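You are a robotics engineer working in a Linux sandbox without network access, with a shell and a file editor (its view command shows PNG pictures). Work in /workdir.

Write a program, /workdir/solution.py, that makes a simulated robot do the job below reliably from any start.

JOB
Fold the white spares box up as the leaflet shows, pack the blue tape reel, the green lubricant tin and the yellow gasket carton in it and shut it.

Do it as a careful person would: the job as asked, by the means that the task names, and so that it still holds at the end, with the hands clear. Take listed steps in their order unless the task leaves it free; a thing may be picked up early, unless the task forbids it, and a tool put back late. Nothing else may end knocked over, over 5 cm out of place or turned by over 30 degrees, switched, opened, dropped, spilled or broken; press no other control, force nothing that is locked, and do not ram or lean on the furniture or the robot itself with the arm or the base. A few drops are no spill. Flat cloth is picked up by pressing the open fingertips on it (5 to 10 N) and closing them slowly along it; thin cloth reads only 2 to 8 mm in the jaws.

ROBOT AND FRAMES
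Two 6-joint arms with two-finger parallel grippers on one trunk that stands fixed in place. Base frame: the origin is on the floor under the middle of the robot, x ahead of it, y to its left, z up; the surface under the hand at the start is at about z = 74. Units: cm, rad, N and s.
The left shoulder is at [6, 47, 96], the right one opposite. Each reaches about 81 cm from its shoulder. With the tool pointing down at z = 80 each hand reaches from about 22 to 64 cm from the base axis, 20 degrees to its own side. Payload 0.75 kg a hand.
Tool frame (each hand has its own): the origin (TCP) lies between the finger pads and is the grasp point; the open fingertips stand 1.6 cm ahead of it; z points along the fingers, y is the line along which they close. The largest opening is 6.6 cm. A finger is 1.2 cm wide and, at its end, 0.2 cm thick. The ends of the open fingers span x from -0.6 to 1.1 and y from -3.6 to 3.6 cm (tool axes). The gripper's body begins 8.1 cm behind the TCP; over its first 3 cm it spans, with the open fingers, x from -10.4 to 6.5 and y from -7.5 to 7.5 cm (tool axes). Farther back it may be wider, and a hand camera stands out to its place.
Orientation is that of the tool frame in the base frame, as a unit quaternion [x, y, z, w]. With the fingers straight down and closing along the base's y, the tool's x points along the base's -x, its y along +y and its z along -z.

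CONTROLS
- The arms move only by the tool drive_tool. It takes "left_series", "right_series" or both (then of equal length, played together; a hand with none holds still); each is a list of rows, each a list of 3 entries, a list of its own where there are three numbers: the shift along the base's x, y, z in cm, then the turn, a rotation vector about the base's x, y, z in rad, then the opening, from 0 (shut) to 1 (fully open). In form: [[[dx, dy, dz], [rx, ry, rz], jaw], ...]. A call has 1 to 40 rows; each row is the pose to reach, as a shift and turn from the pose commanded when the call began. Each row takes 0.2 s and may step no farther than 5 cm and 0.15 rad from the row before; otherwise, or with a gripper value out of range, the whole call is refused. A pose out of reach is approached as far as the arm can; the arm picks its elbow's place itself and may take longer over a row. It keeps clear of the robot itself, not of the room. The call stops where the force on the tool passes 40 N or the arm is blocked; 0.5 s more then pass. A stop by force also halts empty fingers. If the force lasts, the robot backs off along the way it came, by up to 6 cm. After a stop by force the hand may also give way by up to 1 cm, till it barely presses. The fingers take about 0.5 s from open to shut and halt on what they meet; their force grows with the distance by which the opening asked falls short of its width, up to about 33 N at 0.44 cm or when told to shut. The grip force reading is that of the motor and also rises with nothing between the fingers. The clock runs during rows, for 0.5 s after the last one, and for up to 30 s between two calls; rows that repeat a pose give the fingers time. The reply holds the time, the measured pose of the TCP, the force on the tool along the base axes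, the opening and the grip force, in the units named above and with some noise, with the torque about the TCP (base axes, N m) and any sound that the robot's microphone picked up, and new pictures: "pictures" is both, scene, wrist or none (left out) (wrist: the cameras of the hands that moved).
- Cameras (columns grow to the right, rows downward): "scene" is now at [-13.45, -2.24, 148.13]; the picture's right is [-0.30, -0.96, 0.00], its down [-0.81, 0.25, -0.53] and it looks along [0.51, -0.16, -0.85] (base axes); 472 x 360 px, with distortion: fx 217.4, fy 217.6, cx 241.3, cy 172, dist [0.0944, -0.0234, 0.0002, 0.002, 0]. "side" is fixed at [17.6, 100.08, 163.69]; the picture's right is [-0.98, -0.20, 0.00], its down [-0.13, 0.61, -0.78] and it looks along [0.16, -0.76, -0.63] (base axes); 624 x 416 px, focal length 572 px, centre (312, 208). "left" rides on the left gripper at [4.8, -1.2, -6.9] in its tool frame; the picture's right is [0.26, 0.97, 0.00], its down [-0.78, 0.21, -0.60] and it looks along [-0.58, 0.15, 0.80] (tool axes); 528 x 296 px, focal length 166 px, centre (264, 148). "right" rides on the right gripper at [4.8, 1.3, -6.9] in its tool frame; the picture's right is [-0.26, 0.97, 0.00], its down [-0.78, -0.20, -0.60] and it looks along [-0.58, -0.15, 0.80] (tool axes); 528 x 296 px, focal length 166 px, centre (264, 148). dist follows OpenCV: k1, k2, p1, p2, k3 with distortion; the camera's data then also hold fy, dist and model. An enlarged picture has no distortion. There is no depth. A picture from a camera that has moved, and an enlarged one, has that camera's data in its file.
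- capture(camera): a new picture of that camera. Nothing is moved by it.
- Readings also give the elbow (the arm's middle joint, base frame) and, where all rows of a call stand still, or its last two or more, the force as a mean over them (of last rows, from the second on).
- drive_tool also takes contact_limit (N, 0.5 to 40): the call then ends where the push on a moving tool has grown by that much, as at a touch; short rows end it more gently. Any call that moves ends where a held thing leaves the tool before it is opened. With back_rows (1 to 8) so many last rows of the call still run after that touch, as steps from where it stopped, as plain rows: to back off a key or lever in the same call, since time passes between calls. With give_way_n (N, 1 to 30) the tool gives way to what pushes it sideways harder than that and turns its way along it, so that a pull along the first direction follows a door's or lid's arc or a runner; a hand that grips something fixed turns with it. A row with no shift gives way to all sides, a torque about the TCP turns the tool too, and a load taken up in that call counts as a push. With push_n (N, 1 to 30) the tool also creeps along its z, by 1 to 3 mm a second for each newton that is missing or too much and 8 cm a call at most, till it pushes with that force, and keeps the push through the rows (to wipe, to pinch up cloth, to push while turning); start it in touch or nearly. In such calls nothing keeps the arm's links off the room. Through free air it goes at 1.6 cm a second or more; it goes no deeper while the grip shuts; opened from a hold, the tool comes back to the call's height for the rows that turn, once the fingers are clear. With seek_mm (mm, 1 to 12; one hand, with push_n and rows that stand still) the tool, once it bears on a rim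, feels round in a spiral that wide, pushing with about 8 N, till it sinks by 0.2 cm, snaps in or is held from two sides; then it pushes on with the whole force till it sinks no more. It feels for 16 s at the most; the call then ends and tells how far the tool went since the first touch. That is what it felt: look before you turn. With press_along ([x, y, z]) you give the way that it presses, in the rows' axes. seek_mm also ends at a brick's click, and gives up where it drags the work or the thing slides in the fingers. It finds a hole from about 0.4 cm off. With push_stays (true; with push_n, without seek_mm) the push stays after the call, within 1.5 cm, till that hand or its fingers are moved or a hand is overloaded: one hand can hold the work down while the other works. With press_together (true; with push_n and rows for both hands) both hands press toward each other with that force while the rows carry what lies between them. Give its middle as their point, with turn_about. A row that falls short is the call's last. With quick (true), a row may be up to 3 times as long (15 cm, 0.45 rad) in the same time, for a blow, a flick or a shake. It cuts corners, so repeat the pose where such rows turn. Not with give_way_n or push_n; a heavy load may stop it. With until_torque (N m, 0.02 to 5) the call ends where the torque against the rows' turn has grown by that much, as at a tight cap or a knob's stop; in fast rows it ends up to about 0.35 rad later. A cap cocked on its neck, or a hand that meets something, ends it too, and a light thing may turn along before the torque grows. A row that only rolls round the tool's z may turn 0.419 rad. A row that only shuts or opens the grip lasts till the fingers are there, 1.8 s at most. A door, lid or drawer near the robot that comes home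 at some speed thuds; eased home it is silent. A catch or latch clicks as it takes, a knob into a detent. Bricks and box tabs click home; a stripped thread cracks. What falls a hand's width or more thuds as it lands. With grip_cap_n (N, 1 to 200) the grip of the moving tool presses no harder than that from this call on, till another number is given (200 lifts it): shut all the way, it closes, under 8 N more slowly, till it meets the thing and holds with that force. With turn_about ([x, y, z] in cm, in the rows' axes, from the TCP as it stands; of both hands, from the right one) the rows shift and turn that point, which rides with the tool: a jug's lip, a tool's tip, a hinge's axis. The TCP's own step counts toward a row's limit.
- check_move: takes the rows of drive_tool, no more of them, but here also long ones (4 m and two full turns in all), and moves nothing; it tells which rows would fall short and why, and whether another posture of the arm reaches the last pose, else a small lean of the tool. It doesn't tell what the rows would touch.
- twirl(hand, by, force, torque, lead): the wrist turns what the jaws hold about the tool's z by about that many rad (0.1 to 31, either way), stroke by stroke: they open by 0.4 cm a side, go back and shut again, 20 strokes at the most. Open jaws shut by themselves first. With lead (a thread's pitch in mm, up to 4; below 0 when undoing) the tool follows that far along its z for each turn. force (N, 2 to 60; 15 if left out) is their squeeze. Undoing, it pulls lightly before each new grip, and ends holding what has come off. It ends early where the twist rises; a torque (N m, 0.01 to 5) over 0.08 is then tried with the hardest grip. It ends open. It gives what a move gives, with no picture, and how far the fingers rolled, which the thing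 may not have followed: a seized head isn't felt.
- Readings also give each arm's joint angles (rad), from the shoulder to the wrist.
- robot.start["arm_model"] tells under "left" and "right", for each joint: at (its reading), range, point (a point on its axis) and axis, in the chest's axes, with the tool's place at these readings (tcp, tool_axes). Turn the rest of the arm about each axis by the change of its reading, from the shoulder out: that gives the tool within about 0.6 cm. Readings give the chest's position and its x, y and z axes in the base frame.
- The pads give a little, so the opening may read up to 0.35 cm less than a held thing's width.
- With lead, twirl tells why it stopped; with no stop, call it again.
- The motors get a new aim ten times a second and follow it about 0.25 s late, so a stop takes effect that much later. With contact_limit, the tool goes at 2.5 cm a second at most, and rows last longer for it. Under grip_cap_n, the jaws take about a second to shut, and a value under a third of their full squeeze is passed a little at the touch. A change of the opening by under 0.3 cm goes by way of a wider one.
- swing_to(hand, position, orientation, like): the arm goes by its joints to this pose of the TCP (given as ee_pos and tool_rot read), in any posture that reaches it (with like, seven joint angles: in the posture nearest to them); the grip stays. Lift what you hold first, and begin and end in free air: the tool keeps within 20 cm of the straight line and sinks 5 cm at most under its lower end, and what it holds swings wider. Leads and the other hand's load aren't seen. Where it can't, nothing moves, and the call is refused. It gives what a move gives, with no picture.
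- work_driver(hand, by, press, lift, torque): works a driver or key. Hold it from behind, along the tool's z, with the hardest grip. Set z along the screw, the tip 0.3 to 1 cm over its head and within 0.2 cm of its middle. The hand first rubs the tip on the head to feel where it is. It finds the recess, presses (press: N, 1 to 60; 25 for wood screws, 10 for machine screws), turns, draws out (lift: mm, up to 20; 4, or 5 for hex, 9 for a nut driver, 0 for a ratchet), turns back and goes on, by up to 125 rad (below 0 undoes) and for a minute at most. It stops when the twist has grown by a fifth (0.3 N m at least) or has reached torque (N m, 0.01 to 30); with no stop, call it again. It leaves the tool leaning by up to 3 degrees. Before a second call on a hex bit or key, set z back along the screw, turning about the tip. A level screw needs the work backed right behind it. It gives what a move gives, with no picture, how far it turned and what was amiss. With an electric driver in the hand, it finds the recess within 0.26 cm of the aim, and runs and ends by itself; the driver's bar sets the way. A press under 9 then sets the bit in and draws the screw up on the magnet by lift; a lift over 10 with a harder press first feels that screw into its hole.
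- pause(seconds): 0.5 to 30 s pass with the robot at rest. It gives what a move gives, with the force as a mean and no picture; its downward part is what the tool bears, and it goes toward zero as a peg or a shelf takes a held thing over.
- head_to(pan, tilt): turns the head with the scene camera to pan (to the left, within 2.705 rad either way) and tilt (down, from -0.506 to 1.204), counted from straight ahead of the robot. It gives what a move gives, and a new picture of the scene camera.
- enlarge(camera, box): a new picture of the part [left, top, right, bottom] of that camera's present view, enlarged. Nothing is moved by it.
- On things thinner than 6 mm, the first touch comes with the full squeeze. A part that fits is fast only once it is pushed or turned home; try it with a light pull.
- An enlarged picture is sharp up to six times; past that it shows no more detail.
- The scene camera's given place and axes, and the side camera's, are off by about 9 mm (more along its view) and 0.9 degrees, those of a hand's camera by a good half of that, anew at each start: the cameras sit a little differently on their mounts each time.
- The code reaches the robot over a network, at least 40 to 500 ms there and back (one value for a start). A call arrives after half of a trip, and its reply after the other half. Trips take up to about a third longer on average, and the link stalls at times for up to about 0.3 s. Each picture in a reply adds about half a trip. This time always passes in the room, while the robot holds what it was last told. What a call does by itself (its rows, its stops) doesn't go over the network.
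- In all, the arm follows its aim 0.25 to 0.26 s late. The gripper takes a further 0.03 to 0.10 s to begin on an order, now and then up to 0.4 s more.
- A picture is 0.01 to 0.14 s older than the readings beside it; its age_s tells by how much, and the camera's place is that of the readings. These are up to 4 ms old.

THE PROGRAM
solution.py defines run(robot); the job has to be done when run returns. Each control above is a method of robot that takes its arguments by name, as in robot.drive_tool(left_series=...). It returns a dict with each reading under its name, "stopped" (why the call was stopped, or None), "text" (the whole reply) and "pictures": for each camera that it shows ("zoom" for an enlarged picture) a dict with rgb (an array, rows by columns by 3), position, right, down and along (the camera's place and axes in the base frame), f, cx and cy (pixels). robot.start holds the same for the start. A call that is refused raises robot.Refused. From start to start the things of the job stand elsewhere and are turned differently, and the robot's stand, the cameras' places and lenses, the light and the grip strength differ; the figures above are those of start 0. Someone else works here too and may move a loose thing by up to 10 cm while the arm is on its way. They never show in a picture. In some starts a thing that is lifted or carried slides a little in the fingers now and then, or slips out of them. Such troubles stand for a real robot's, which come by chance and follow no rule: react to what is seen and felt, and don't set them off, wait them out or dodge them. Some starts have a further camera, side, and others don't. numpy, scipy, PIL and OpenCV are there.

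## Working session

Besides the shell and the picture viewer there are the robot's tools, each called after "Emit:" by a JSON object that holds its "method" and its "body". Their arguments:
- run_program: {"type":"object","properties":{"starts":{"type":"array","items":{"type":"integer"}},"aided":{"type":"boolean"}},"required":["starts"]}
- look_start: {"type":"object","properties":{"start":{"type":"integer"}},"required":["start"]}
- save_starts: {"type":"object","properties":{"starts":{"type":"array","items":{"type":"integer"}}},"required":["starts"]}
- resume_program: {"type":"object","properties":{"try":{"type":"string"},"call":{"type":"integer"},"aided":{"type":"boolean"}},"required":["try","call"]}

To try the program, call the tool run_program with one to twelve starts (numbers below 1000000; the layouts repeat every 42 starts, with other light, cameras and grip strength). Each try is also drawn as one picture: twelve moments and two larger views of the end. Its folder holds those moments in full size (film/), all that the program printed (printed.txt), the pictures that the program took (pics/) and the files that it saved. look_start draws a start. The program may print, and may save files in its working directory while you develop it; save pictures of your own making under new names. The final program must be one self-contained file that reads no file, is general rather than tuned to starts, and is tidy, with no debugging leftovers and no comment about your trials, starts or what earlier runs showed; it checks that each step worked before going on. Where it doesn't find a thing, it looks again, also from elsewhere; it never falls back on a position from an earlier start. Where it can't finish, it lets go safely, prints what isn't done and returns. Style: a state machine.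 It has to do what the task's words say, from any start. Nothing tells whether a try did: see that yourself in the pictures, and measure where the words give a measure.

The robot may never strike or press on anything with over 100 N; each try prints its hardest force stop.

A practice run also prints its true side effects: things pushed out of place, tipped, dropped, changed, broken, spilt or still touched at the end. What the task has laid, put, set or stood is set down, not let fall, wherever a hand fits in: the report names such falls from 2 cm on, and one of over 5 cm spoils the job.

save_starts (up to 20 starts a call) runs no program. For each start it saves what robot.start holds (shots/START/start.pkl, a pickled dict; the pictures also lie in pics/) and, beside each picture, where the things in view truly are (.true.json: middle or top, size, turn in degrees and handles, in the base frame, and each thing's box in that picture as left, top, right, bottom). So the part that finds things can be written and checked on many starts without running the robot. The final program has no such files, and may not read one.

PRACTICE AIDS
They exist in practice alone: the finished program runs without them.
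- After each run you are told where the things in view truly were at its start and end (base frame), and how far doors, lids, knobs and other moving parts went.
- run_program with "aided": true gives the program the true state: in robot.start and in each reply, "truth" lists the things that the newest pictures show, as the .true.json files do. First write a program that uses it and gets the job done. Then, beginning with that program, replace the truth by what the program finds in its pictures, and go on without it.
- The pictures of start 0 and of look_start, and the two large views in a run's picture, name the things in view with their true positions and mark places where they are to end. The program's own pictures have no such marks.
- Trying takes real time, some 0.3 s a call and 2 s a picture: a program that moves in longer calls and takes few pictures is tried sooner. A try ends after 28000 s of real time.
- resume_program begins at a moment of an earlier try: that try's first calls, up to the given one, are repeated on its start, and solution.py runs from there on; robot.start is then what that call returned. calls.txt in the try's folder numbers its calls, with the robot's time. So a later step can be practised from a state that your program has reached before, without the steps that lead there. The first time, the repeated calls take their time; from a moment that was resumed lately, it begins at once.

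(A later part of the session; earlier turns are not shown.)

```bash
cd /workdir && ls && wc -l src/*.py tools/* && cat src/head.py src/arm.py && cat /tmp/e.py
```

```text
build.sh
cache
pics
runs
shots
solution.py
src
start0
tools
  215 src/arm.py
   42 src/base0.py
  172 src/calib.py
   71 src/dbg.py
   33 src/exp0.py
   35 src/find.py
   17 src/geom0.py
   44 src/head.py
   27 src/kin0.py
  369 src/steps.py
  292 src/vision.py
  175 src/work.py
   20 tools/dev.py
   21 tools/feas.py
    9 tools/mont.py
    3 tools/p.sh
    4 tools/zm.sh
 1549 total
"""Folds the white spares box, packs three things in it and shuts it. Units: cm, degrees for creases, else rad."""
from functools import cache
from itertools import product

import cv2
import numpy as np
from scipy.spatial.transform import Rotation as Rot

TABLE = 74.0
HANDS = ('left', 'right')
TIP = np.array([0.3, 0.0, 1.6])      # the middle of the fingertips, from the TCP in tool axes
OPENING = 6.6


class Failed(Exception):
    """A step that could not be done."""


def turn(rotvec):
    return cv2.Rodrigues(np.array(rotvec, float))[0]


def rotvec(R):
    return Rot.from_matrix(R).as_rotvec()


def unit(v):
    v = np.array(v, float)
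    return v / np.linalg.norm(v)


def axes(z, x):
    """The tool's axes with the fingers along z and the hand camera's side toward x."""
    z = unit(z)
    x = unit(np.array(x, float) - z * np.dot(x, z))
    return np.c_[x, np.cross(z, x), z]


def lean(degrees, toward):
    """The direction that leans so far from straight down toward a level direction."""
    t = np.radians(degrees)
    return np.r_[unit(toward[:2]) * np.sin(t), -np.cos(t)]




# ---------------------------------------------------------------- arms
JOINTS = [0, 1, 3, 4, 5, 6]
STIFFNESS = np.array([43, 265, 227, 10.4, 37, 10.4]) * 100      # of the joints, N cm / rad
FRICTION = np.array([4, 10, 6, 3, 2.4, 5.5]) / 1000             # how far a moving joint trails its command, rad
WEIGHT, WEIGHT_BACK = 9.3, 20.6                                 # the hand sags under this load, so far behind its tips


class Arm:
    """One arm: its kinematics, what was last commanded, and how its readings differ from the truth."""

    def __init__(self, start, hand):
        model = start['arm_model'][hand]
        chest, origin = np.array(start['chest axes']).T, np.array(start['chest position'])
        self.hand = hand
        self.home = np.array(model['at'])[JOINTS]
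        self.limits = np.array(model['range'])[JOINTS] + [0.04, -0.04]
        self.points = np.array(model['point'])[JOINTS] @ chest.T + origin
        self.axes = np.array([unit(chest @ a) for a in np.array(model['axis'])[JOINTS]])
        self.R0 = Rot.from_matrix(chest @ np.array(model['tool_axes']).T).as_matrix()
        self.p0 = chest @ model['tcp'] + origin + self.R0 @ TIP
        self.offsets = np.zeros(6)      # true joint angles less their readings
        self.mount = np.zeros(6)        # true hand camera less its given place, in tool axes
        self.read(start)
        self.jaw = min(1.0, self.width / OPENING)
        self.restart()

    def read(self, reply):
        self.q = np.array(reply[self.hand + '_joint angles'])[JOINTS] + self.offsets
        self.width = reply[self.hand + '_gripper_width']
        self.force = np.array(reply.get(self.hand + '_mean force', reply[self.hand + '_wrist_force']))
        self.tip, self.R = self.forward(self.q)[:2]

    def restart(self):
        """Begins anew from the measured pose, in which the hand is taken to bear on nothing."""
        self.goal = self.q.copy()
        self.trail = np.zeros(6)
        self.push, self.pushing = np.zeros(3), 0
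        self.sent = self.command(self.q)

    def torques(self, q, force, at):
        return self.jacobian(q).T @ np.r_[force, np.cross(self.forward(q)[1] @ at, force)]

    def command(self, q, width=0.0):
        """The joint angles to command, so that the hand is at the true posture q and the finger `pushing` pushes."""
        load = self.torques(q, self.push, [0, self.pushing * width / 2, 0]) + self.torques(q, [0, 0, WEIGHT], [0, 0, -WEIGHT_BACK])
        return q - self.offsets + self.trail * FRICTION + load / STIFFNESS

    def advance(self, q):
        self.trail = np.clip(self.trail + (q - self.goal) / 0.002, -1, 1)
        self.goal = q.copy()

    def forward(self, q):
        """Fingertip place, tool axes, and the joints' places and axes."""
        R, t, points, dirs = np.eye(3), np.zeros(3), [], []
        for point, axis, angle in zip(self.points, self.axes, q - self.home):
            points.append(R @ point + t)
            dirs.append(R @ axis)
            step = turn(axis * angle)
            t, R = t + R @ (point - step @ point), R @ step
        return R @ self.p0 + t, R @ self.R0, np.array(points), np.array(dirs)

    def jacobian(self, q):
        tip, _, points, dirs = self.forward(q)
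        return np.r_[np.cross(dirs, tip - points).T, dirs.T]

    def solve(self, tip, R, seed):
        """Joint angles near the seed for this pose, or None."""
        q = np.array(seed, float)
        for _ in range(50):
            p, S, points, dirs = self.forward(q)
            error = np.r_[tip - p, 20 * rotvec(R @ S.T)]
            if np.linalg.norm(error) < 0.02:
                return q
            J = np.r_[np.cross(dirs, p - points).T, 20 * dirs.T]
            step = np.linalg.solve(J.T @ J + 0.5 * np.eye(6), J.T @ error)
            q = np.clip(q + step * min(1, 0.4 / np.abs(step).max()), *self.limits.T)
        return None

    def posture(self, tip, R):
        """Joint angles for this pose with the elbow up and the forearm rolled least, or None."""
        wrist = tip - R[:, 2] * np.linalg.norm(self.p0 - self.points[4]) - self.points[1]
        if np.linalg.norm(wrist) > 60.0:
            return None
        was = self.points[4] - self.points[1]
        seed = np.array([0, 0.6, 1.3, 0, 1.0, 0])
        seed[0] = self.home[0] + self.axes[0, 2] * (np.arctan2(wrist[1], wrist[0]) - np.arctan2(was[1], was[0]))
        S, dirs = self.forward(seed)[1::2]
        x = S.T @ R[:, 0]
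        seed[5] = np.clip(np.arctan2(x[1], x[0]) * np.sign(dirs[5] @ S[:, 2]), -2.9, 2.9)
        return self.solve(tip, R, seed)

    def finger(self, side):
        """The tip of the finger on the tool's +y (1) or -y (-1) side."""
        return self.tip + side * self.width / 2 * self.R[:, 1]

    def view(self, pic, q=None, slack=(0.12, 0.005), offsets=None):
        """The hand camera's picture, placed where the camera truly is."""
        q = self.q if q is None else q
        tip, R = self.forward(q)[:2]
        read_tip, read_R = self.forward(q - self.offsets)[:2]
        view = View(pic, slack, tip)
        mount = turn(self.mount[3:])
        view.R = R @ mount @ read_R.T @ view.R
        view.eye = tip + R @ (self.mount[:3] + mount @ read_R.T @ (view.eye - read_tip))
        return view


class Rig:
    """Both arms. Moves are given as true joint angles."""

    def __init__(self, robot):
        self.robot = robot
        self.arms = {hand: Arm(robot.start, hand) for hand in HANDS}
        self.reply = robot.start

    def take(self, reply):
        self.reply = reply
        for arm in self.arms.values():
            arm.read(reply)
        return reply

    def play(self, series, **options):
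        """Plays {arm: [(joint angles to command, jaw), ...]}; returns why it was stopped, or None."""
        count = max(len(rows) for rows in series.values())
        for first in range(0, count, 40):
            for arm, rows in series.items():
                rows = (rows + rows[-1:] * count)[first:min(first + 40, count)]
                tip0, R0 = arm.forward(arm.sent)[:2]
                out = []
                for q, jaw in rows:
                    tip, R = arm.forward(q)[:2]
                    shift = tip - tip0 - (R - R0) @ TIP
                    out.append([shift.tolist(), rotvec(R @ R0.T).tolist(), float(np.clip(jaw, 0, 1))])
                options[arm.hand + '_series'] = out
                arm.sent, arm.jaw = rows[-1][0].copy(), rows[-1][1]
            stopped = self.take(self.robot.drive_tool(**options))['stopped']
            if stopped:
                for arm in self.arms.values():
                    if arm in series or 'force' in stopped:
                        arm.restart()
                return stopped
        return None

    def rows(self, arm, path, widths, pushes, step, hold=0):
        """Rows (joint angles to command, jaw) through true postures, none much longer than `step`."""
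        def split(q0, q1, size):
            (p0, R0), (p1, R1) = arm.forward(q0)[:2], arm.forward(q1)[:2]
            n = int(np.ceil(max(np.linalg.norm(p1 - p0) / size, np.linalg.norm(rotvec(R1 @ R0.T)) / min(0.11, 0.06 * size),
                                np.abs(q1 - q0).max() / min(0.1, 0.06 * size), 1)))
            return [q0 + (q1 - q0) * i / n for i in range(1, n + 1)]

        rows = [(arm.sent, arm.jaw)]
        for waypoint, width, arm.push in zip(path, np.broadcast_to(widths, len(path)), np.broadcast_to(pushes, (len(path), 3))):
            commands, was = [rows[-1][0]], rows[-1][1] * OPENING
            for q in split(arm.goal, waypoint, step):
                arm.advance(q)
                commands += split(commands[-1], arm.command(q, width or arm.width), step + 0.5)
            stages = max(1, int(abs(width - was) / 0.5))      # the jaw is quicker than the arm, so it follows in stages
            shares = np.floor(np.linspace(0, stages, len(commands))[1:]) / stages
            rows += [(c, (was + share * (width - was)) / OPENING) for c, share in zip(commands[1:], shares)]
        return rows[1:] + rows[-1:] * hold

    def line(self, arm, poses, seed=None):
        """True joint angles along straight lines through these (tip, R); R may be None to keep it."""
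        q = arm.goal if seed is None else seed
        out = []
        for tip, R in poses:
            p0, R0 = arm.forward(q)[:2]
            R = R0 if R is None else R
            spin = rotvec(R @ R0.T)
            n = int(np.ceil(max(np.linalg.norm(tip - p0) / 2.0, np.linalg.norm(spin) / 0.1, 1)))
            for i in range(1, n + 1):
                q = arm.solve(p0 + (tip - p0) * i / n, turn(spin * i / n) @ R0, q)
                if q is None:
                    raise Failed(f'the {arm.hand} hand cannot reach {np.round(tip, 1)}')
                out.append(q)
        return out

    def follow(self, arm, path, step=1.0, width=None, push=None, hold=0, **options):
        """Goes through true joint angles; the opening to ask and the push are one for all or one for each."""
        rows = self.rows(arm, path, arm.jaw * OPENING if width is None else width, arm.push if push is None else push, step, hold)
        return self.play({arm: rows}, **options)

    def move(self, arm, *poses, **options):
        return self.follow(arm, self.line(arm, poses), **options)

    def shift(self, arm, by, **options):
        return self.move(arm, (arm.forward(arm.goal)[0] + by, None), **options)

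    def anchor(self, arm):
        """Takes the measured posture for the goal of the command that stands."""
        arm.goal = arm.q.copy()
        arm.sent = arm.command(arm.q, arm.width)

    def settle(self, arm, within=0.12, tries=3):
        """Leads the command on till the fingertips are at their goal."""
        goal = arm.goal
        tip, R = arm.forward(goal)[:2]
        for _ in range(tries):
            if max(np.linalg.norm(tip - arm.tip), 8 * np.linalg.norm(rotvec(R @ arm.R.T))) < within:
                return True
            self.anchor(arm)
            self.follow(arm, [goal])
        return False

    def grip(self, arm, width, hold=1, **options):
        return self.follow(arm, [arm.goal], width=width, hold=hold, **options)

    def bear(self, arm, force, finger=0, **options):
        """Lets the fingertips, or the one on this side, push with this force where they are."""
        arm.trail = np.clip(arm.trail + arm.torques(arm.goal, force - arm.push, np.zeros(3)) / STIFFNESS / FRICTION, -1, 1)
        arm.push, arm.pushing = np.array(force, float), finger
        return self.follow(arm, [arm.goal], **options)
def run(robot):
    b=begin(robot,'cr'); rig=b.rig; L,Rr=b.left,b.right; robot=b.robot
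    for a in (L,Rr): rig.anchor(a)
    b.watch=('front','top','inner')
    b.look()
    if b.box.angles['front']<8:
        for _ in range(3):
            if b.box.angles['top']+b.box.angles['inner']>6: break
            b.lift(FRONT); b.look()
        b.crease_front(); b.look()
    b.roll(); b.look(); mark(b,'front')
```

```bash
cd /workdir && cat src/steps.py
```

```text
# ---------------------------------------------------------------- the folds
PIN_FORCE, PINCH_FORCE, HOLD_FORCE = 24.0, 14.0, 20.0
CREASE_STIFFNESS = 0.035        # N cm for each degree of spring and each cm of crease


def spring(angle, rest=0.0):
    """By how many degrees a crease springs back from this angle."""
    return float(np.clip(angle - rest, 0, 7.6 + 0.39 * angle))


class Flap:
    """A panel to fold: the middle of its crease, the way out from there, its length and width, and its parent's normal."""

    def __init__(self, name, crease, out, length, width, up=UP):
        self.name, self.out, self.length, self.width, self.up = name, out, length, width, up
        self.crease, self.along = np.array([*crease, CARD / 2][:3]), np.cross(up, out)

    def normal(self, angle):
        """The way in which its outer face is pushed to fold it."""
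        return self.up * np.cos(np.radians(angle)) - self.out * np.sin(np.radians(angle))

    def face(self, angle, radius, offset=0.0, off=0.0):
        """A point of its outer face, or `off` that face."""
        return self.crease + offset * self.along + radius * self.normal(angle - 90) - (CARD / 2 + off) * self.normal(angle)

    def angle_at(self, point, off=0.0):
        """The angle at which the point lies so far off its outer face."""
        x, y = (point - self.crease) @ self.out, (point - self.crease) @ self.up
        return (np.degrees(np.arctan2(y, x) + np.arcsin(min((CARD / 2 + off) / np.hypot(x, y), 1))) + 90) % 360 - 90

    def push(self, angle, rest, radius):
        return self.normal(angle) * spring(angle, rest) * CREASE_STIFFNESS * self.width / radius


SIDES = [Flap('sideL', (-9.15, 0), -U, 4.37, 11.1), Flap('sideR', (9.15, 0), U, 4.37, 11.1)]
WINGS = [Flap('wingL', (-8.7, 16.7), -U, 3.55, 9.5), Flap('wingR', (8.7, 16.7), U, 3.55, 9.5)]
FRONT = Flap('inner', (0, -10.86), -V, 4.06, 17.6)
TUCK = Flap('flap', (0, 21.0), V, 3.45, 16.4)


def on_front(wall, top, inner, radius):
    """A point of the inner panel's outer face, with the front's three creases at these angles."""
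    return folded({'front': wall, 'top': top, 'inner': inner}, 'inner', 0, -10.88 - radius, 0)


def pressing(slope, force):
    return force * FRONT.normal(slope)


class Job(Bench):
    def approach(self, arm, pose, width, back, near=0.9):
        """Brings the hand from afar to a pose, by way of the one `back`."""
        self.travel(arm, arm.posture(*self.pose(*back)), width)
        self.go(arm, (pose[0] + near * unit(back[0] - pose[0]), pose[1]), step=2)
        self.rig.settle(arm)
        self.go(arm, pose)

    def lift(self, flap, offsets=(0, 2, -2)):
        """Bends a flap that lies flat up a little: one finger pins the card, the other grips the flap's edge and rises."""
        tilt, top = -3.5, 38
        options = []
        for offset in offsets:
            pin = flap.crease + offset * flap.along - (OPENING - flap.length - 0.5) * flap.out + CARD / 2 * UP
            for arm, side, sway in product((self.left, self.right), (1, -1), (0, 7, -7)):
                first, last = (finger_at(pin, straddle(flap.out, t, side, sway), -side, w) for t, w in ((tilt, OPENING), (top, 5)))
                options.append((0.1 * abs(offset) + 0.2 * abs(sway), arm, [raised(first, 6), first, last], (pin, side, sway)))
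        cost, arm, poses, (pin, side, sway), _ = self.only(self.rank(options, self.box.outline()), 'lift the ' + flap.name)
        print('   lift', flap.name, arm.hand, round(cost, 1), pin, side, sway)

        def pivot(moves, asked, **options):
            return self.trace(arm, [finger_at(pin, straddle(flap.out, t, side, sway), -side, w) for t, w in moves], asked, **options)

        self.park(self.other(arm))
        self.approach(arm, poses[1], OPENING, poses[0])
        self.bear(arm, -PIN_FORCE * UP)
        for _ in range(4):
            drop = (self.tip(arm, -side) - self.tip(arm, side))[2]
            if 0.26 < drop < 0.36:
                break
            tilt += np.clip((drop - 0.31) * 14, -2.5, 2.5)
            pivot([(tilt, OPENING)], OPENING)
        self.rig.grip(arm, 0, grip_cap_n=PINCH_FORCE)
        pin[:2] = self.tip(arm, -side)[:2]
        arm.pushing = -side
        for tilt, less in ((8, 0), (22, 2), (top, 6)):
            arm.push = self.box.R @ ((less - PIN_FORCE) * UP - (2 - less / 2) * flap.out)
            pivot([(tilt, arm.width - 0.05)], 0, step=0.6)
            if arm.width < flap.length - 0.6:
                break
        self.rig.anchor(arm)
        pin[:2] = self.tip(arm, -side)[:2]
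        pivot([(tilt, w) for w in np.linspace(arm.width, OPENING, 4)[1:]], np.linspace(arm.width, OPENING, 4)[1:], pushes=-4 * UP)
        self.leave(arm)

    def only(self, ranked, what):
        if not ranked:
            raise Failed(f'no hand can reach to {what}')
        return ranked[0]

    def pair(self, options, width, holds_of, card, what):
        """The best way to work with one hand while the other one holds the card down on one of the places."""
        holds, solved, best = {}, {}, (TOO_DEAR,)
        for cost, arm, poses, choice, path in self.rank(options, card, 6):
            other, order = self.other(arm), list(poses)
            if other not in holds:
                holds[other] = holds_of(other, card)
            for number, (hold_cost, hold, opening, finger) in enumerate(holds[other]):
                if cost + hold_cost > best[0]:
                    break
                least = 2.0 - 0.5 * np.log(best[0] - cost - hold_cost)
                tight = next((i for i, pose in enumerate(order) if hand_gap(pose, width, hold[1], opening) < least), None)
                if tight is not None:
                    order.insert(0, order.pop(tight))
                    continue
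                if (other, number) not in solved:
                    solved[other, number] = self.arm_cost(other, hold)
                more, postures = solved[other, number]
                if cost + hold_cost + more < best[0]:
                    gap = min(self.arm_gap(arm, q, width, postures[1], opening) for q in path)
                    total = cost + hold_cost + more + np.exp((2.0 - gap) / 0.5)
                    if total < best[0]:
                        best = (total, arm, poses, choice, (hold, opening, finger), cost, hold_cost + more, gap)
        if len(best) == 1:
            raise Failed(f'the two hands cannot reach to {what}')
        print('   pair', what, best[1].hand, np.round([best[0], *best[5:]], 1), np.round(best[3], 2), 'hold', best[4][0][1][0], best[4][0][1][1][:, 2], best[4][1])
        return best[1:5]

    def holds_on(self, places):
        return lambda arm, card: self.holds(arm, places, card)

    def holds(self, arm, places, card):
        """The ways to set both fingertips down side by side around one of the places: (cost, poses, opening)."""
        options, standing = [], card[card[:, 2] > self.box.origin[2] + 0.9]
        for cost, place in places:
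            reach = self.box.R.T @ unit((self.box.world(place) - arm.points[0]) * [1, 1, 0])
            for slant, swing, side in product((10, 22, 32, 42), np.linspace(-1.2, 1.2, 7), (1, -1)):
                toward = turn(UP * swing) @ reach
                pose = (place + 0.15 * UP, axes(lean(slant, toward), side * toward))
                for width in (5.0, 3.0, 1.0):
                    if block_gap(standing, self.pose(*pose), finger_blocks(width)) > 0.6:
                        options.append((cost + (slant / 45) ** 2 + 0.4 * (5 - width) + self.hand_cost([pose], card),
                                        [back_off(raised(pose, 3), 4), pose], width, 0))
                        break
        return sorted(options, key=lambda o: o[0])

    def hold(self, arm, poses, width, finger, against):
        """Presses the card onto the table, and a little against the way in which it will be pushed."""
        self.approach(arm, poses[1], width, poses[0])
        self.bear(arm, -HOLD_FORCE * UP - against, finger)

    def sweep(self, arm, flap, end, R, radius, offset=0.0, finger=0, width=OPENING, stride=16):
        """Pushes a panel round its crease, each stride from where the fingertip has got to; returns the angle reached."""
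        def off(angle):
            return 0.0 if finger else 0.55 * abs(flap.normal(angle) @ R[:, 0]) + 0.2 * abs(flap.normal(angle) @ R[:, 1])

        rest, arm.pushing = self.box.angles[flap.name], finger
        angle = flap.angle_at(self.tip(arm, finger))
        for _ in range(20):
            angle = flap.angle_at(self.tip(arm, finger), off(angle))
            print(f'[{angle:.0f} r{np.linalg.norm(np.cross(self.tip(arm, finger) - flap.crease, flap.along)):.1f}]', end='')
            if angle > end - 3:
                break
            aim = min(angle + stride, end + 2)
            self.rig.anchor(arm)
            if self.trace(arm, [finger_at(flap.face(aim, radius, offset, off(aim)), R, finger, width)], width, flap.push(aim, rest, radius)):
                break
        self.rig.take(self.robot.pause(seconds=6)); self.log(arm); self.peek()
        self.rig.anchor(arm)
        back = [finger_at(flap.face(a, radius, offset, off(a)), R, finger, width) for a in np.linspace(angle, 0.5 * angle, 5)[1:]]
        self.trace(arm, back, pushes=np.outer([0.5, 0.2, 0, 0], flap.push(angle, rest, radius)), step=1.5)
        return angle

    def fold(self, flap, angle, places, width=OPENING, offsets=(0, 2, -2)):
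        """Scoops a lifted flap up with one finger and pushes it over to this angle."""
        start, slant, radius = self.box.angles[flap.name], 45, flap.length - 1.1

        def stroke(offset, side, swing):
            R = straddle(flap.out, -slant, side, 0, swing)
            points = [flap.face(a, flap.length, offset) + 1.1 * R[:, 2] for a in np.linspace(min(start, 90 - slant), 90 - slant, 4)]
            points[0][2] = max(points[0][2], 0.3)
            entry = np.r_[(flap.face(min(start, 90 - slant), flap.length, offset) + flap.out)[:2], points[0][2]]
            return ([finger_at(p, R, side) for p in [entry + 5 * UP, entry] + points]
                    + [finger_at(flap.face(a, radius, offset), R, side, width) for a in (90, angle)])

        options = [(0.1 * abs(offset) + (swing / 20) ** 2, arm, [stroke(offset, side, swing)[i] for i in (0, 1, 5, 6, 7)], (offset, side, swing))
                   for offset, arm, side, swing in product(offsets, (self.left, self.right), (1, -1), (0, 15, -15, 30, -30))]
        card = np.vstack([self.box.outline(**{flap.name: a}) for a in (start, 90, angle)])
        arm, _, (offset, side, swing), hold = self.pair(options, width, self.holds_on(places), card, 'fold the ' + flap.name)
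        other, poses = self.other(arm), stroke(offset, side, swing)
        self.park(arm)
        self.hold(other, *hold, -3 * flap.out)
        self.approach(arm, poses[1], OPENING, poses[0])
        arm.pushing = side
        self.trace(arm, poses[2:6], pushes=np.array([flap.push(a, start, radius) for a in np.linspace(start, 90 - slant, 4)]))
        self.sweep(arm, flap, angle, poses[0][1], radius, offset, side, width)
        self.leave(arm)
        self.leave(other)

    def fold_ear(self, name, angle):
        """Grips an ear of a standing side from above and twists it round its crease."""
        su, sv = (1 if name[-1] == 'R' else -1), (1 if name[-2] == 'B' else -1)
        side, start = PANELS[name][0], self.box.angles[name]

        def grasp(wall, ear, finger, tilt):
            F, t = panel_frames({side: wall, name: ear})[name]
            z = F @ [-su * np.cos(tilt), np.sin(tilt), 0]
            return F @ [su * 11.5, sv * (9.45 - 0.25 * sv), CARD / 2] + t, np.c_[np.cross(finger * F[:, 2], z), finger * F[:, 2], z]

        def stroke(wall, finger, tilt, count):
            first = grasp(self.box.angles[side], start, finger, tilt)
            return [back_off(first, 5), first] + [grasp(wall, a, finger, tilt) for a in np.linspace(start, angle, count + 1)[1:]]

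        options = [(4 * tilt ** 2 + abs(wall - 88) / 8, arm, stroke(wall, finger, tilt, 4), (wall, finger, tilt))
                   for arm, wall, finger, tilt in product((self.left, self.right), (76, 82, 88), (1, -1), (0, 0.25, -0.25))]
        places = [(0.03 * (6 + su * u), np.array([u, v, CARD])) for u in (-su * 5, -su * 2.5, 0) for v in (-3, 0, 3)]
        arm, _, choice, hold = self.pair(options, 2.5, self.holds_on(places), self.box.outline(), 'fold the ' + name)
        other, poses = self.other(arm), stroke(*choice, 12)
        self.park(arm)
        self.hold(other, *hold, 0 * U)
        self.approach(arm, poses[1], 2.5, poses[0], near=3)
        self.rig.grip(arm, 0, grip_cap_n=200)
        for part in (poses[2:6], poses[6:10], poses[10:]):
            self.rig.anchor(arm)
            self.trace(arm, part)
        self.rig.take(self.robot.pause(seconds=4)); self.peek()
        self.rig.anchor(arm)
        self.trace(arm, poses[-2:7:-1] + [grasp(self.box.angles[side], angle / 2, *choice[1:])], step=1.5)
        self.rig.grip(arm, 2.0)
        self.leave(arm)
        self.leave(other)

    def stroke(self, out, stops, holds, offsets, what, keys):
        """Leads one hand through stops in the plane across a crease, while the other one holds the card."""
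        def pose(stop, offset, side, sway):
            finger, place, slant, width, _ = stop
            return finger_at(place + offset * np.cross(UP, out), straddle(out, -slant, side, sway), finger * side, width)

        options = [(0.1 * abs(offset) + (sway / 15) ** 2, arm, [pose(stops[i], offset, side, sway) for i in (0, 1, *keys)], (offset, side, sway))
                   for offset, arm, side, sway in product(offsets, (self.left, self.right), (1, -1), (0, 8, -8, 16, -16))]
        arm, poses, choice, hold = self.pair(options, stops[keys[-1]][3], holds, self.box.outline(), what)
        other, side = self.other(arm), choice[1]
        self.park(arm)
        self.hold(other, *hold, -3 * out)
        was = self.tip(other, hold[2])
        self.approach(arm, poses[1], stops[1][3], poses[0])
        self.rig.grip(arm, stops[1][3], grip_cap_n=200)
        for stop in stops[2:]:
            self.box.origin[:2] += (self.box.R @ (self.tip(other, hold[2]) - was))[:2]
            self.rig.anchor(arm)
            arm.pushing = stop[0] * side
            self.trace(arm, [pose(stop, *choice)], stop[3], stop[4])
            print(np.array(stop[1][1:]).round(1), self.tip(arm, -side)[1:].round(1), self.tip(arm, side)[1:].round(1), (self.box.R.T @ arm.force).round(), end=''); self.peek((0, -6, 3), 12)
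        return arm, lambda stop: pose(stop, *choice)

    def crease_front(self):
        """Scoops the front wall up against a finger of the holding hand and bends its inner panel over."""
        def holds(arm, card):
            options = []
            for u, tilt, side, sway in product((0, 1.2, -1.2), (30, 36, 42), (1, -1), (0, 10, -10, 20, -20)):
                pose = finger_at(np.array([u, -5.25, CARD + 0.1]), straddle(-V, tilt, side, sway), -side, 2.8)
                options.append((0.1 * abs(tilt - 36) + (sway / 15) ** 2 + self.hand_cost([pose], card), [back_off(raised(pose, 3), 4), pose], 2.8, -side))
            return sorted(options, key=lambda o: o[0])

        edge = folded(self.box.angles, 'inner', 0, -14.92, 0)
        low = edge * [1, 1, 0] + max(0.45, edge[2] - 1.2) * UP
        stops = [(1, place, 45, OPENING, 0 * V) for place in (low - V + 6 * UP, low - V, low + 0.9 * V)]
        stops += [(1, on_front(wall, top, 20, radius), 45, width, pressing(wall + top + 20, force))
                  for wall, top, radius, width, force in ((5, 5, 2.7, OPENING, 1), (20, 10, 2, 5, 2), (42, 12, 1.4, 2.5, 3), (45, 28, 1.5, 1.5, 5),
                                                          (45, 46, 1.8, 1.5, 5), (45, 63, 2.1, 1.5, 5))]
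        stops += [(1, on_front(30, 25, 15, 2.7), 45, 1.5, 0 * V)]
        arm, _ = self.stroke(-V, stops, holds, (4, -4, 5.5, -5.5), 'crease the front wall', (5, 8))
        self.leave(arm)
        self.leave(self.other(arm))

    def roll(self):
        """Pushes the front wall up, rolls its inner panel over the ears and pinches the tabs home."""
        def on_wall(angle, radius):
            return folded({'front': angle}, 'front', 0, -5.91 - radius, 0)

        wall = self.box.angles['front']
        edge = folded(self.box.angles, 'inner', 0, -14.92, 0)
        low = on_wall(wall, 3.4) * [1, 1, 0] + max(0.4, on_wall(wall, 3.4)[2] - 0.5) * UP
        entry = low - 3 * V
        stops = [(1, place, 45, OPENING, 0 * V) for place in (entry + 6 * UP - 3 * V, entry, low)]
        stops += [(1, on_wall(angle, 3.3), 45, OPENING, pressing(angle, 2)) for angle in (max(wall, 35), 60, 84)]
        stops += [(1, on_wall(45, 3.0), 45, OPENING, 0 * V), (1, np.array([0, -17.5, 2.0]), 45, OPENING, 0 * V)]
        top, inner = self.box.angles['top'], self.box.angles['inner']
        first = on_front(46, top, inner, 2.6)
        stops += [(-1, first - 2 * V, 50, 4.2, 0 * V), (-1, first, 50, 4.2, V)]
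        stops += [(-1, on_front(*angles, 2.6), 50, 4.2, pressing(sum(angles), 3)) for angles in ((58, 38, 20), (70, 48, 28))]
        for angles, radius, height, down in (((80, 50, 45), 2.6, 2.6, 3), ((84, 45, 72), 2.8, 2.2, 5), ((85, 40, 97), 3.1, 1.8, 7),
                                             ((85, 40, 97), 3.15, 1.8, 7), ((86, 50, 108), 3.2, 1.5, 4)):
            place = on_front(*angles, radius)
            span = place - on_wall(angles[0], height)
            stops.append((-1, place, max(10, np.degrees(np.arctan2(span[2], span[1]))), np.linalg.norm(span), np.array([0, 0.5, -down])))
        places = [(0.6 * v, np.array([u, v, CARD])) for u in (-1.5, 0, 1.5) for v in (1, 2.2, 3.4)]
        arm, pose = self.stroke(-V, stops, self.holds_on(places), (0, -1.5), 'roll the front wall', (5, 16, 12))
        self.rig.grip(arm, 0); self.log(arm); self.peek((0, -6, 3), 12)
        for _ in range(4):
            if arm.width < 1.15:
                break
            self.rig.anchor(arm)
            self.rig.shift(arm, 0.3 * UP, push=3 * UP, hold=1); self.log(arm); self.peek((0, -6, 3), 12)
        self.rig.anchor(arm)
        self.rig.follow(arm, [arm.goal], push=np.zeros(3))
        self.leave(self.other(arm)); self.peek((0, -6, 3), 12)
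        self.rig.anchor(arm)
        self.trace(arm, [pose((-1, np.array([0, -5.1, 1.0]), 0, 0.95, None))], 0, np.array([0, 0, -8.0])); self.log(arm); self.peek((0, -6, 3), 12)
        self.rig.anchor(arm)
        self.trace(arm, [pose((1, np.array([0, -7.5, 2.4]), 0, OPENING, None))], OPENING, np.zeros(3)); self.peek((0, -6, 3), 12)
        self.leave(arm)

    def wall_grasps(self):
        """The ways to grip a standing side from above: (cost, pose, the pose in which the side stands as it does now)."""
        for (name, su), v, finger, tilt in product((('sideL', -1), ('sideR', 1)), (2.5, 0, -2), (1, -1), (0, 0.3, -0.3, 0.55, -0.55)):
            if self.box.angles[name] > 55:
                F, t = panel_frames(self.box.angles)[name]
                z = F @ [-su * np.cos(tilt), np.sin(tilt), 0]
                yield (0.15 * abs(v - 2.5) + 2 * tilt ** 2,
                       (F @ [su * 11.2, v, CARD / 2] + t, np.c_[np.cross(finger * F[:, 2], z), finger * F[:, 2], z]))

    def carry(self, place, yaw):
        """Takes the box by a wall and slides it toward this place and turn, as far as one grip allows."""
        way = self.box.R.T @ np.r_[place - self.box.origin[:2], 0]
        spin = (yaw - self.box.yaw + np.pi) % (2 * np.pi) - np.pi

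        def moved(pose, part, height=0.5):
            S = turn(UP * spin * part)
            return S @ pose[0] + way * part + height * UP, S @ pose[1]

        options = [(cost + 12 * (1 - part), arm, [back_off(pose, 5), pose, moved(pose, part / 2), moved(pose, part)], part)
                   for (cost, pose), arm, part in product(self.wall_grasps(), (self.left, self.right), (1, 0.75, 0.5))]
        cost, arm, poses, part, _ = self.only(self.rank(options, np.zeros((1, 3))), 'carry the box')
        print('   carry', arm.hand, round(cost, 1), part, poses[1][0], poses[1][1][:, 2])
        self.park(self.other(arm))
        self.approach(arm, poses[1], 2.5, poses[0], near=3)
        self.rig.grip(arm, 0, grip_cap_n=200)
        tip, R = arm.tip, arm.R
        self.go(arm, *[moved(poses[1], p) for p in np.linspace(0, part, 7)], moved(poses[1], part, 0), step=1.5)
        self.rig.settle(arm, 0.2, 2); self.log(arm)
        S = turn(UP * rotvec(arm.R @ R.T)[2])
        self.box.origin[:2] = (arm.tip + S @ (self.box.origin - tip))[:2]
        self.box.R = S @ self.box.R
        self.rig.grip(arm, 2.5)
        self.leave(arm)

    def drag(self, to):
        """Slides the blank, pressing on its base, so that its middle comes to this place."""
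        way = self.box.R.T @ np.r_[to - self.box.origin[:2], 0]
        options = []
        for arm, u, slant, roll in product((self.left, self.right), (0, 4, -4), (0, 12, 24), np.radians(np.arange(0, 360, 45))):
            place = np.array([u, 3, CARD + 0.1])
            reach = self.box.R.T @ unit((self.box.world(place) - arm.points[0]) * [1, 1, 0])
            pose = (place, axes(lean(slant, reach), turn(UP * roll) @ reach))
            options.append((0.3 * abs(u) + (slant / 20) ** 2, arm, [raised(pose, 6), pose, (place + way, pose[1])], None))
        _, arm, poses, _, _ = self.only(self.rank(options, self.box.outline()), 'slide the blank')
        self.park(self.other(arm))
        self.approach(arm, poses[1], 0, poses[0])
        self.rig.bear(arm, -12 * UP); self.log(arm)
        way = self.box.R @ way
        goal = arm.tip + way
        for _ in range(20):
            left = (goal - arm.tip) * [1, 1, 0]
            if left @ unit(way) < 0.8:
                break
            self.rig.move(arm, (arm.tip + left * min(1, 4 / np.linalg.norm(left)), None), step=0.8, push=3 * unit(way) - 12 * UP)
        self.leave(arm)
```

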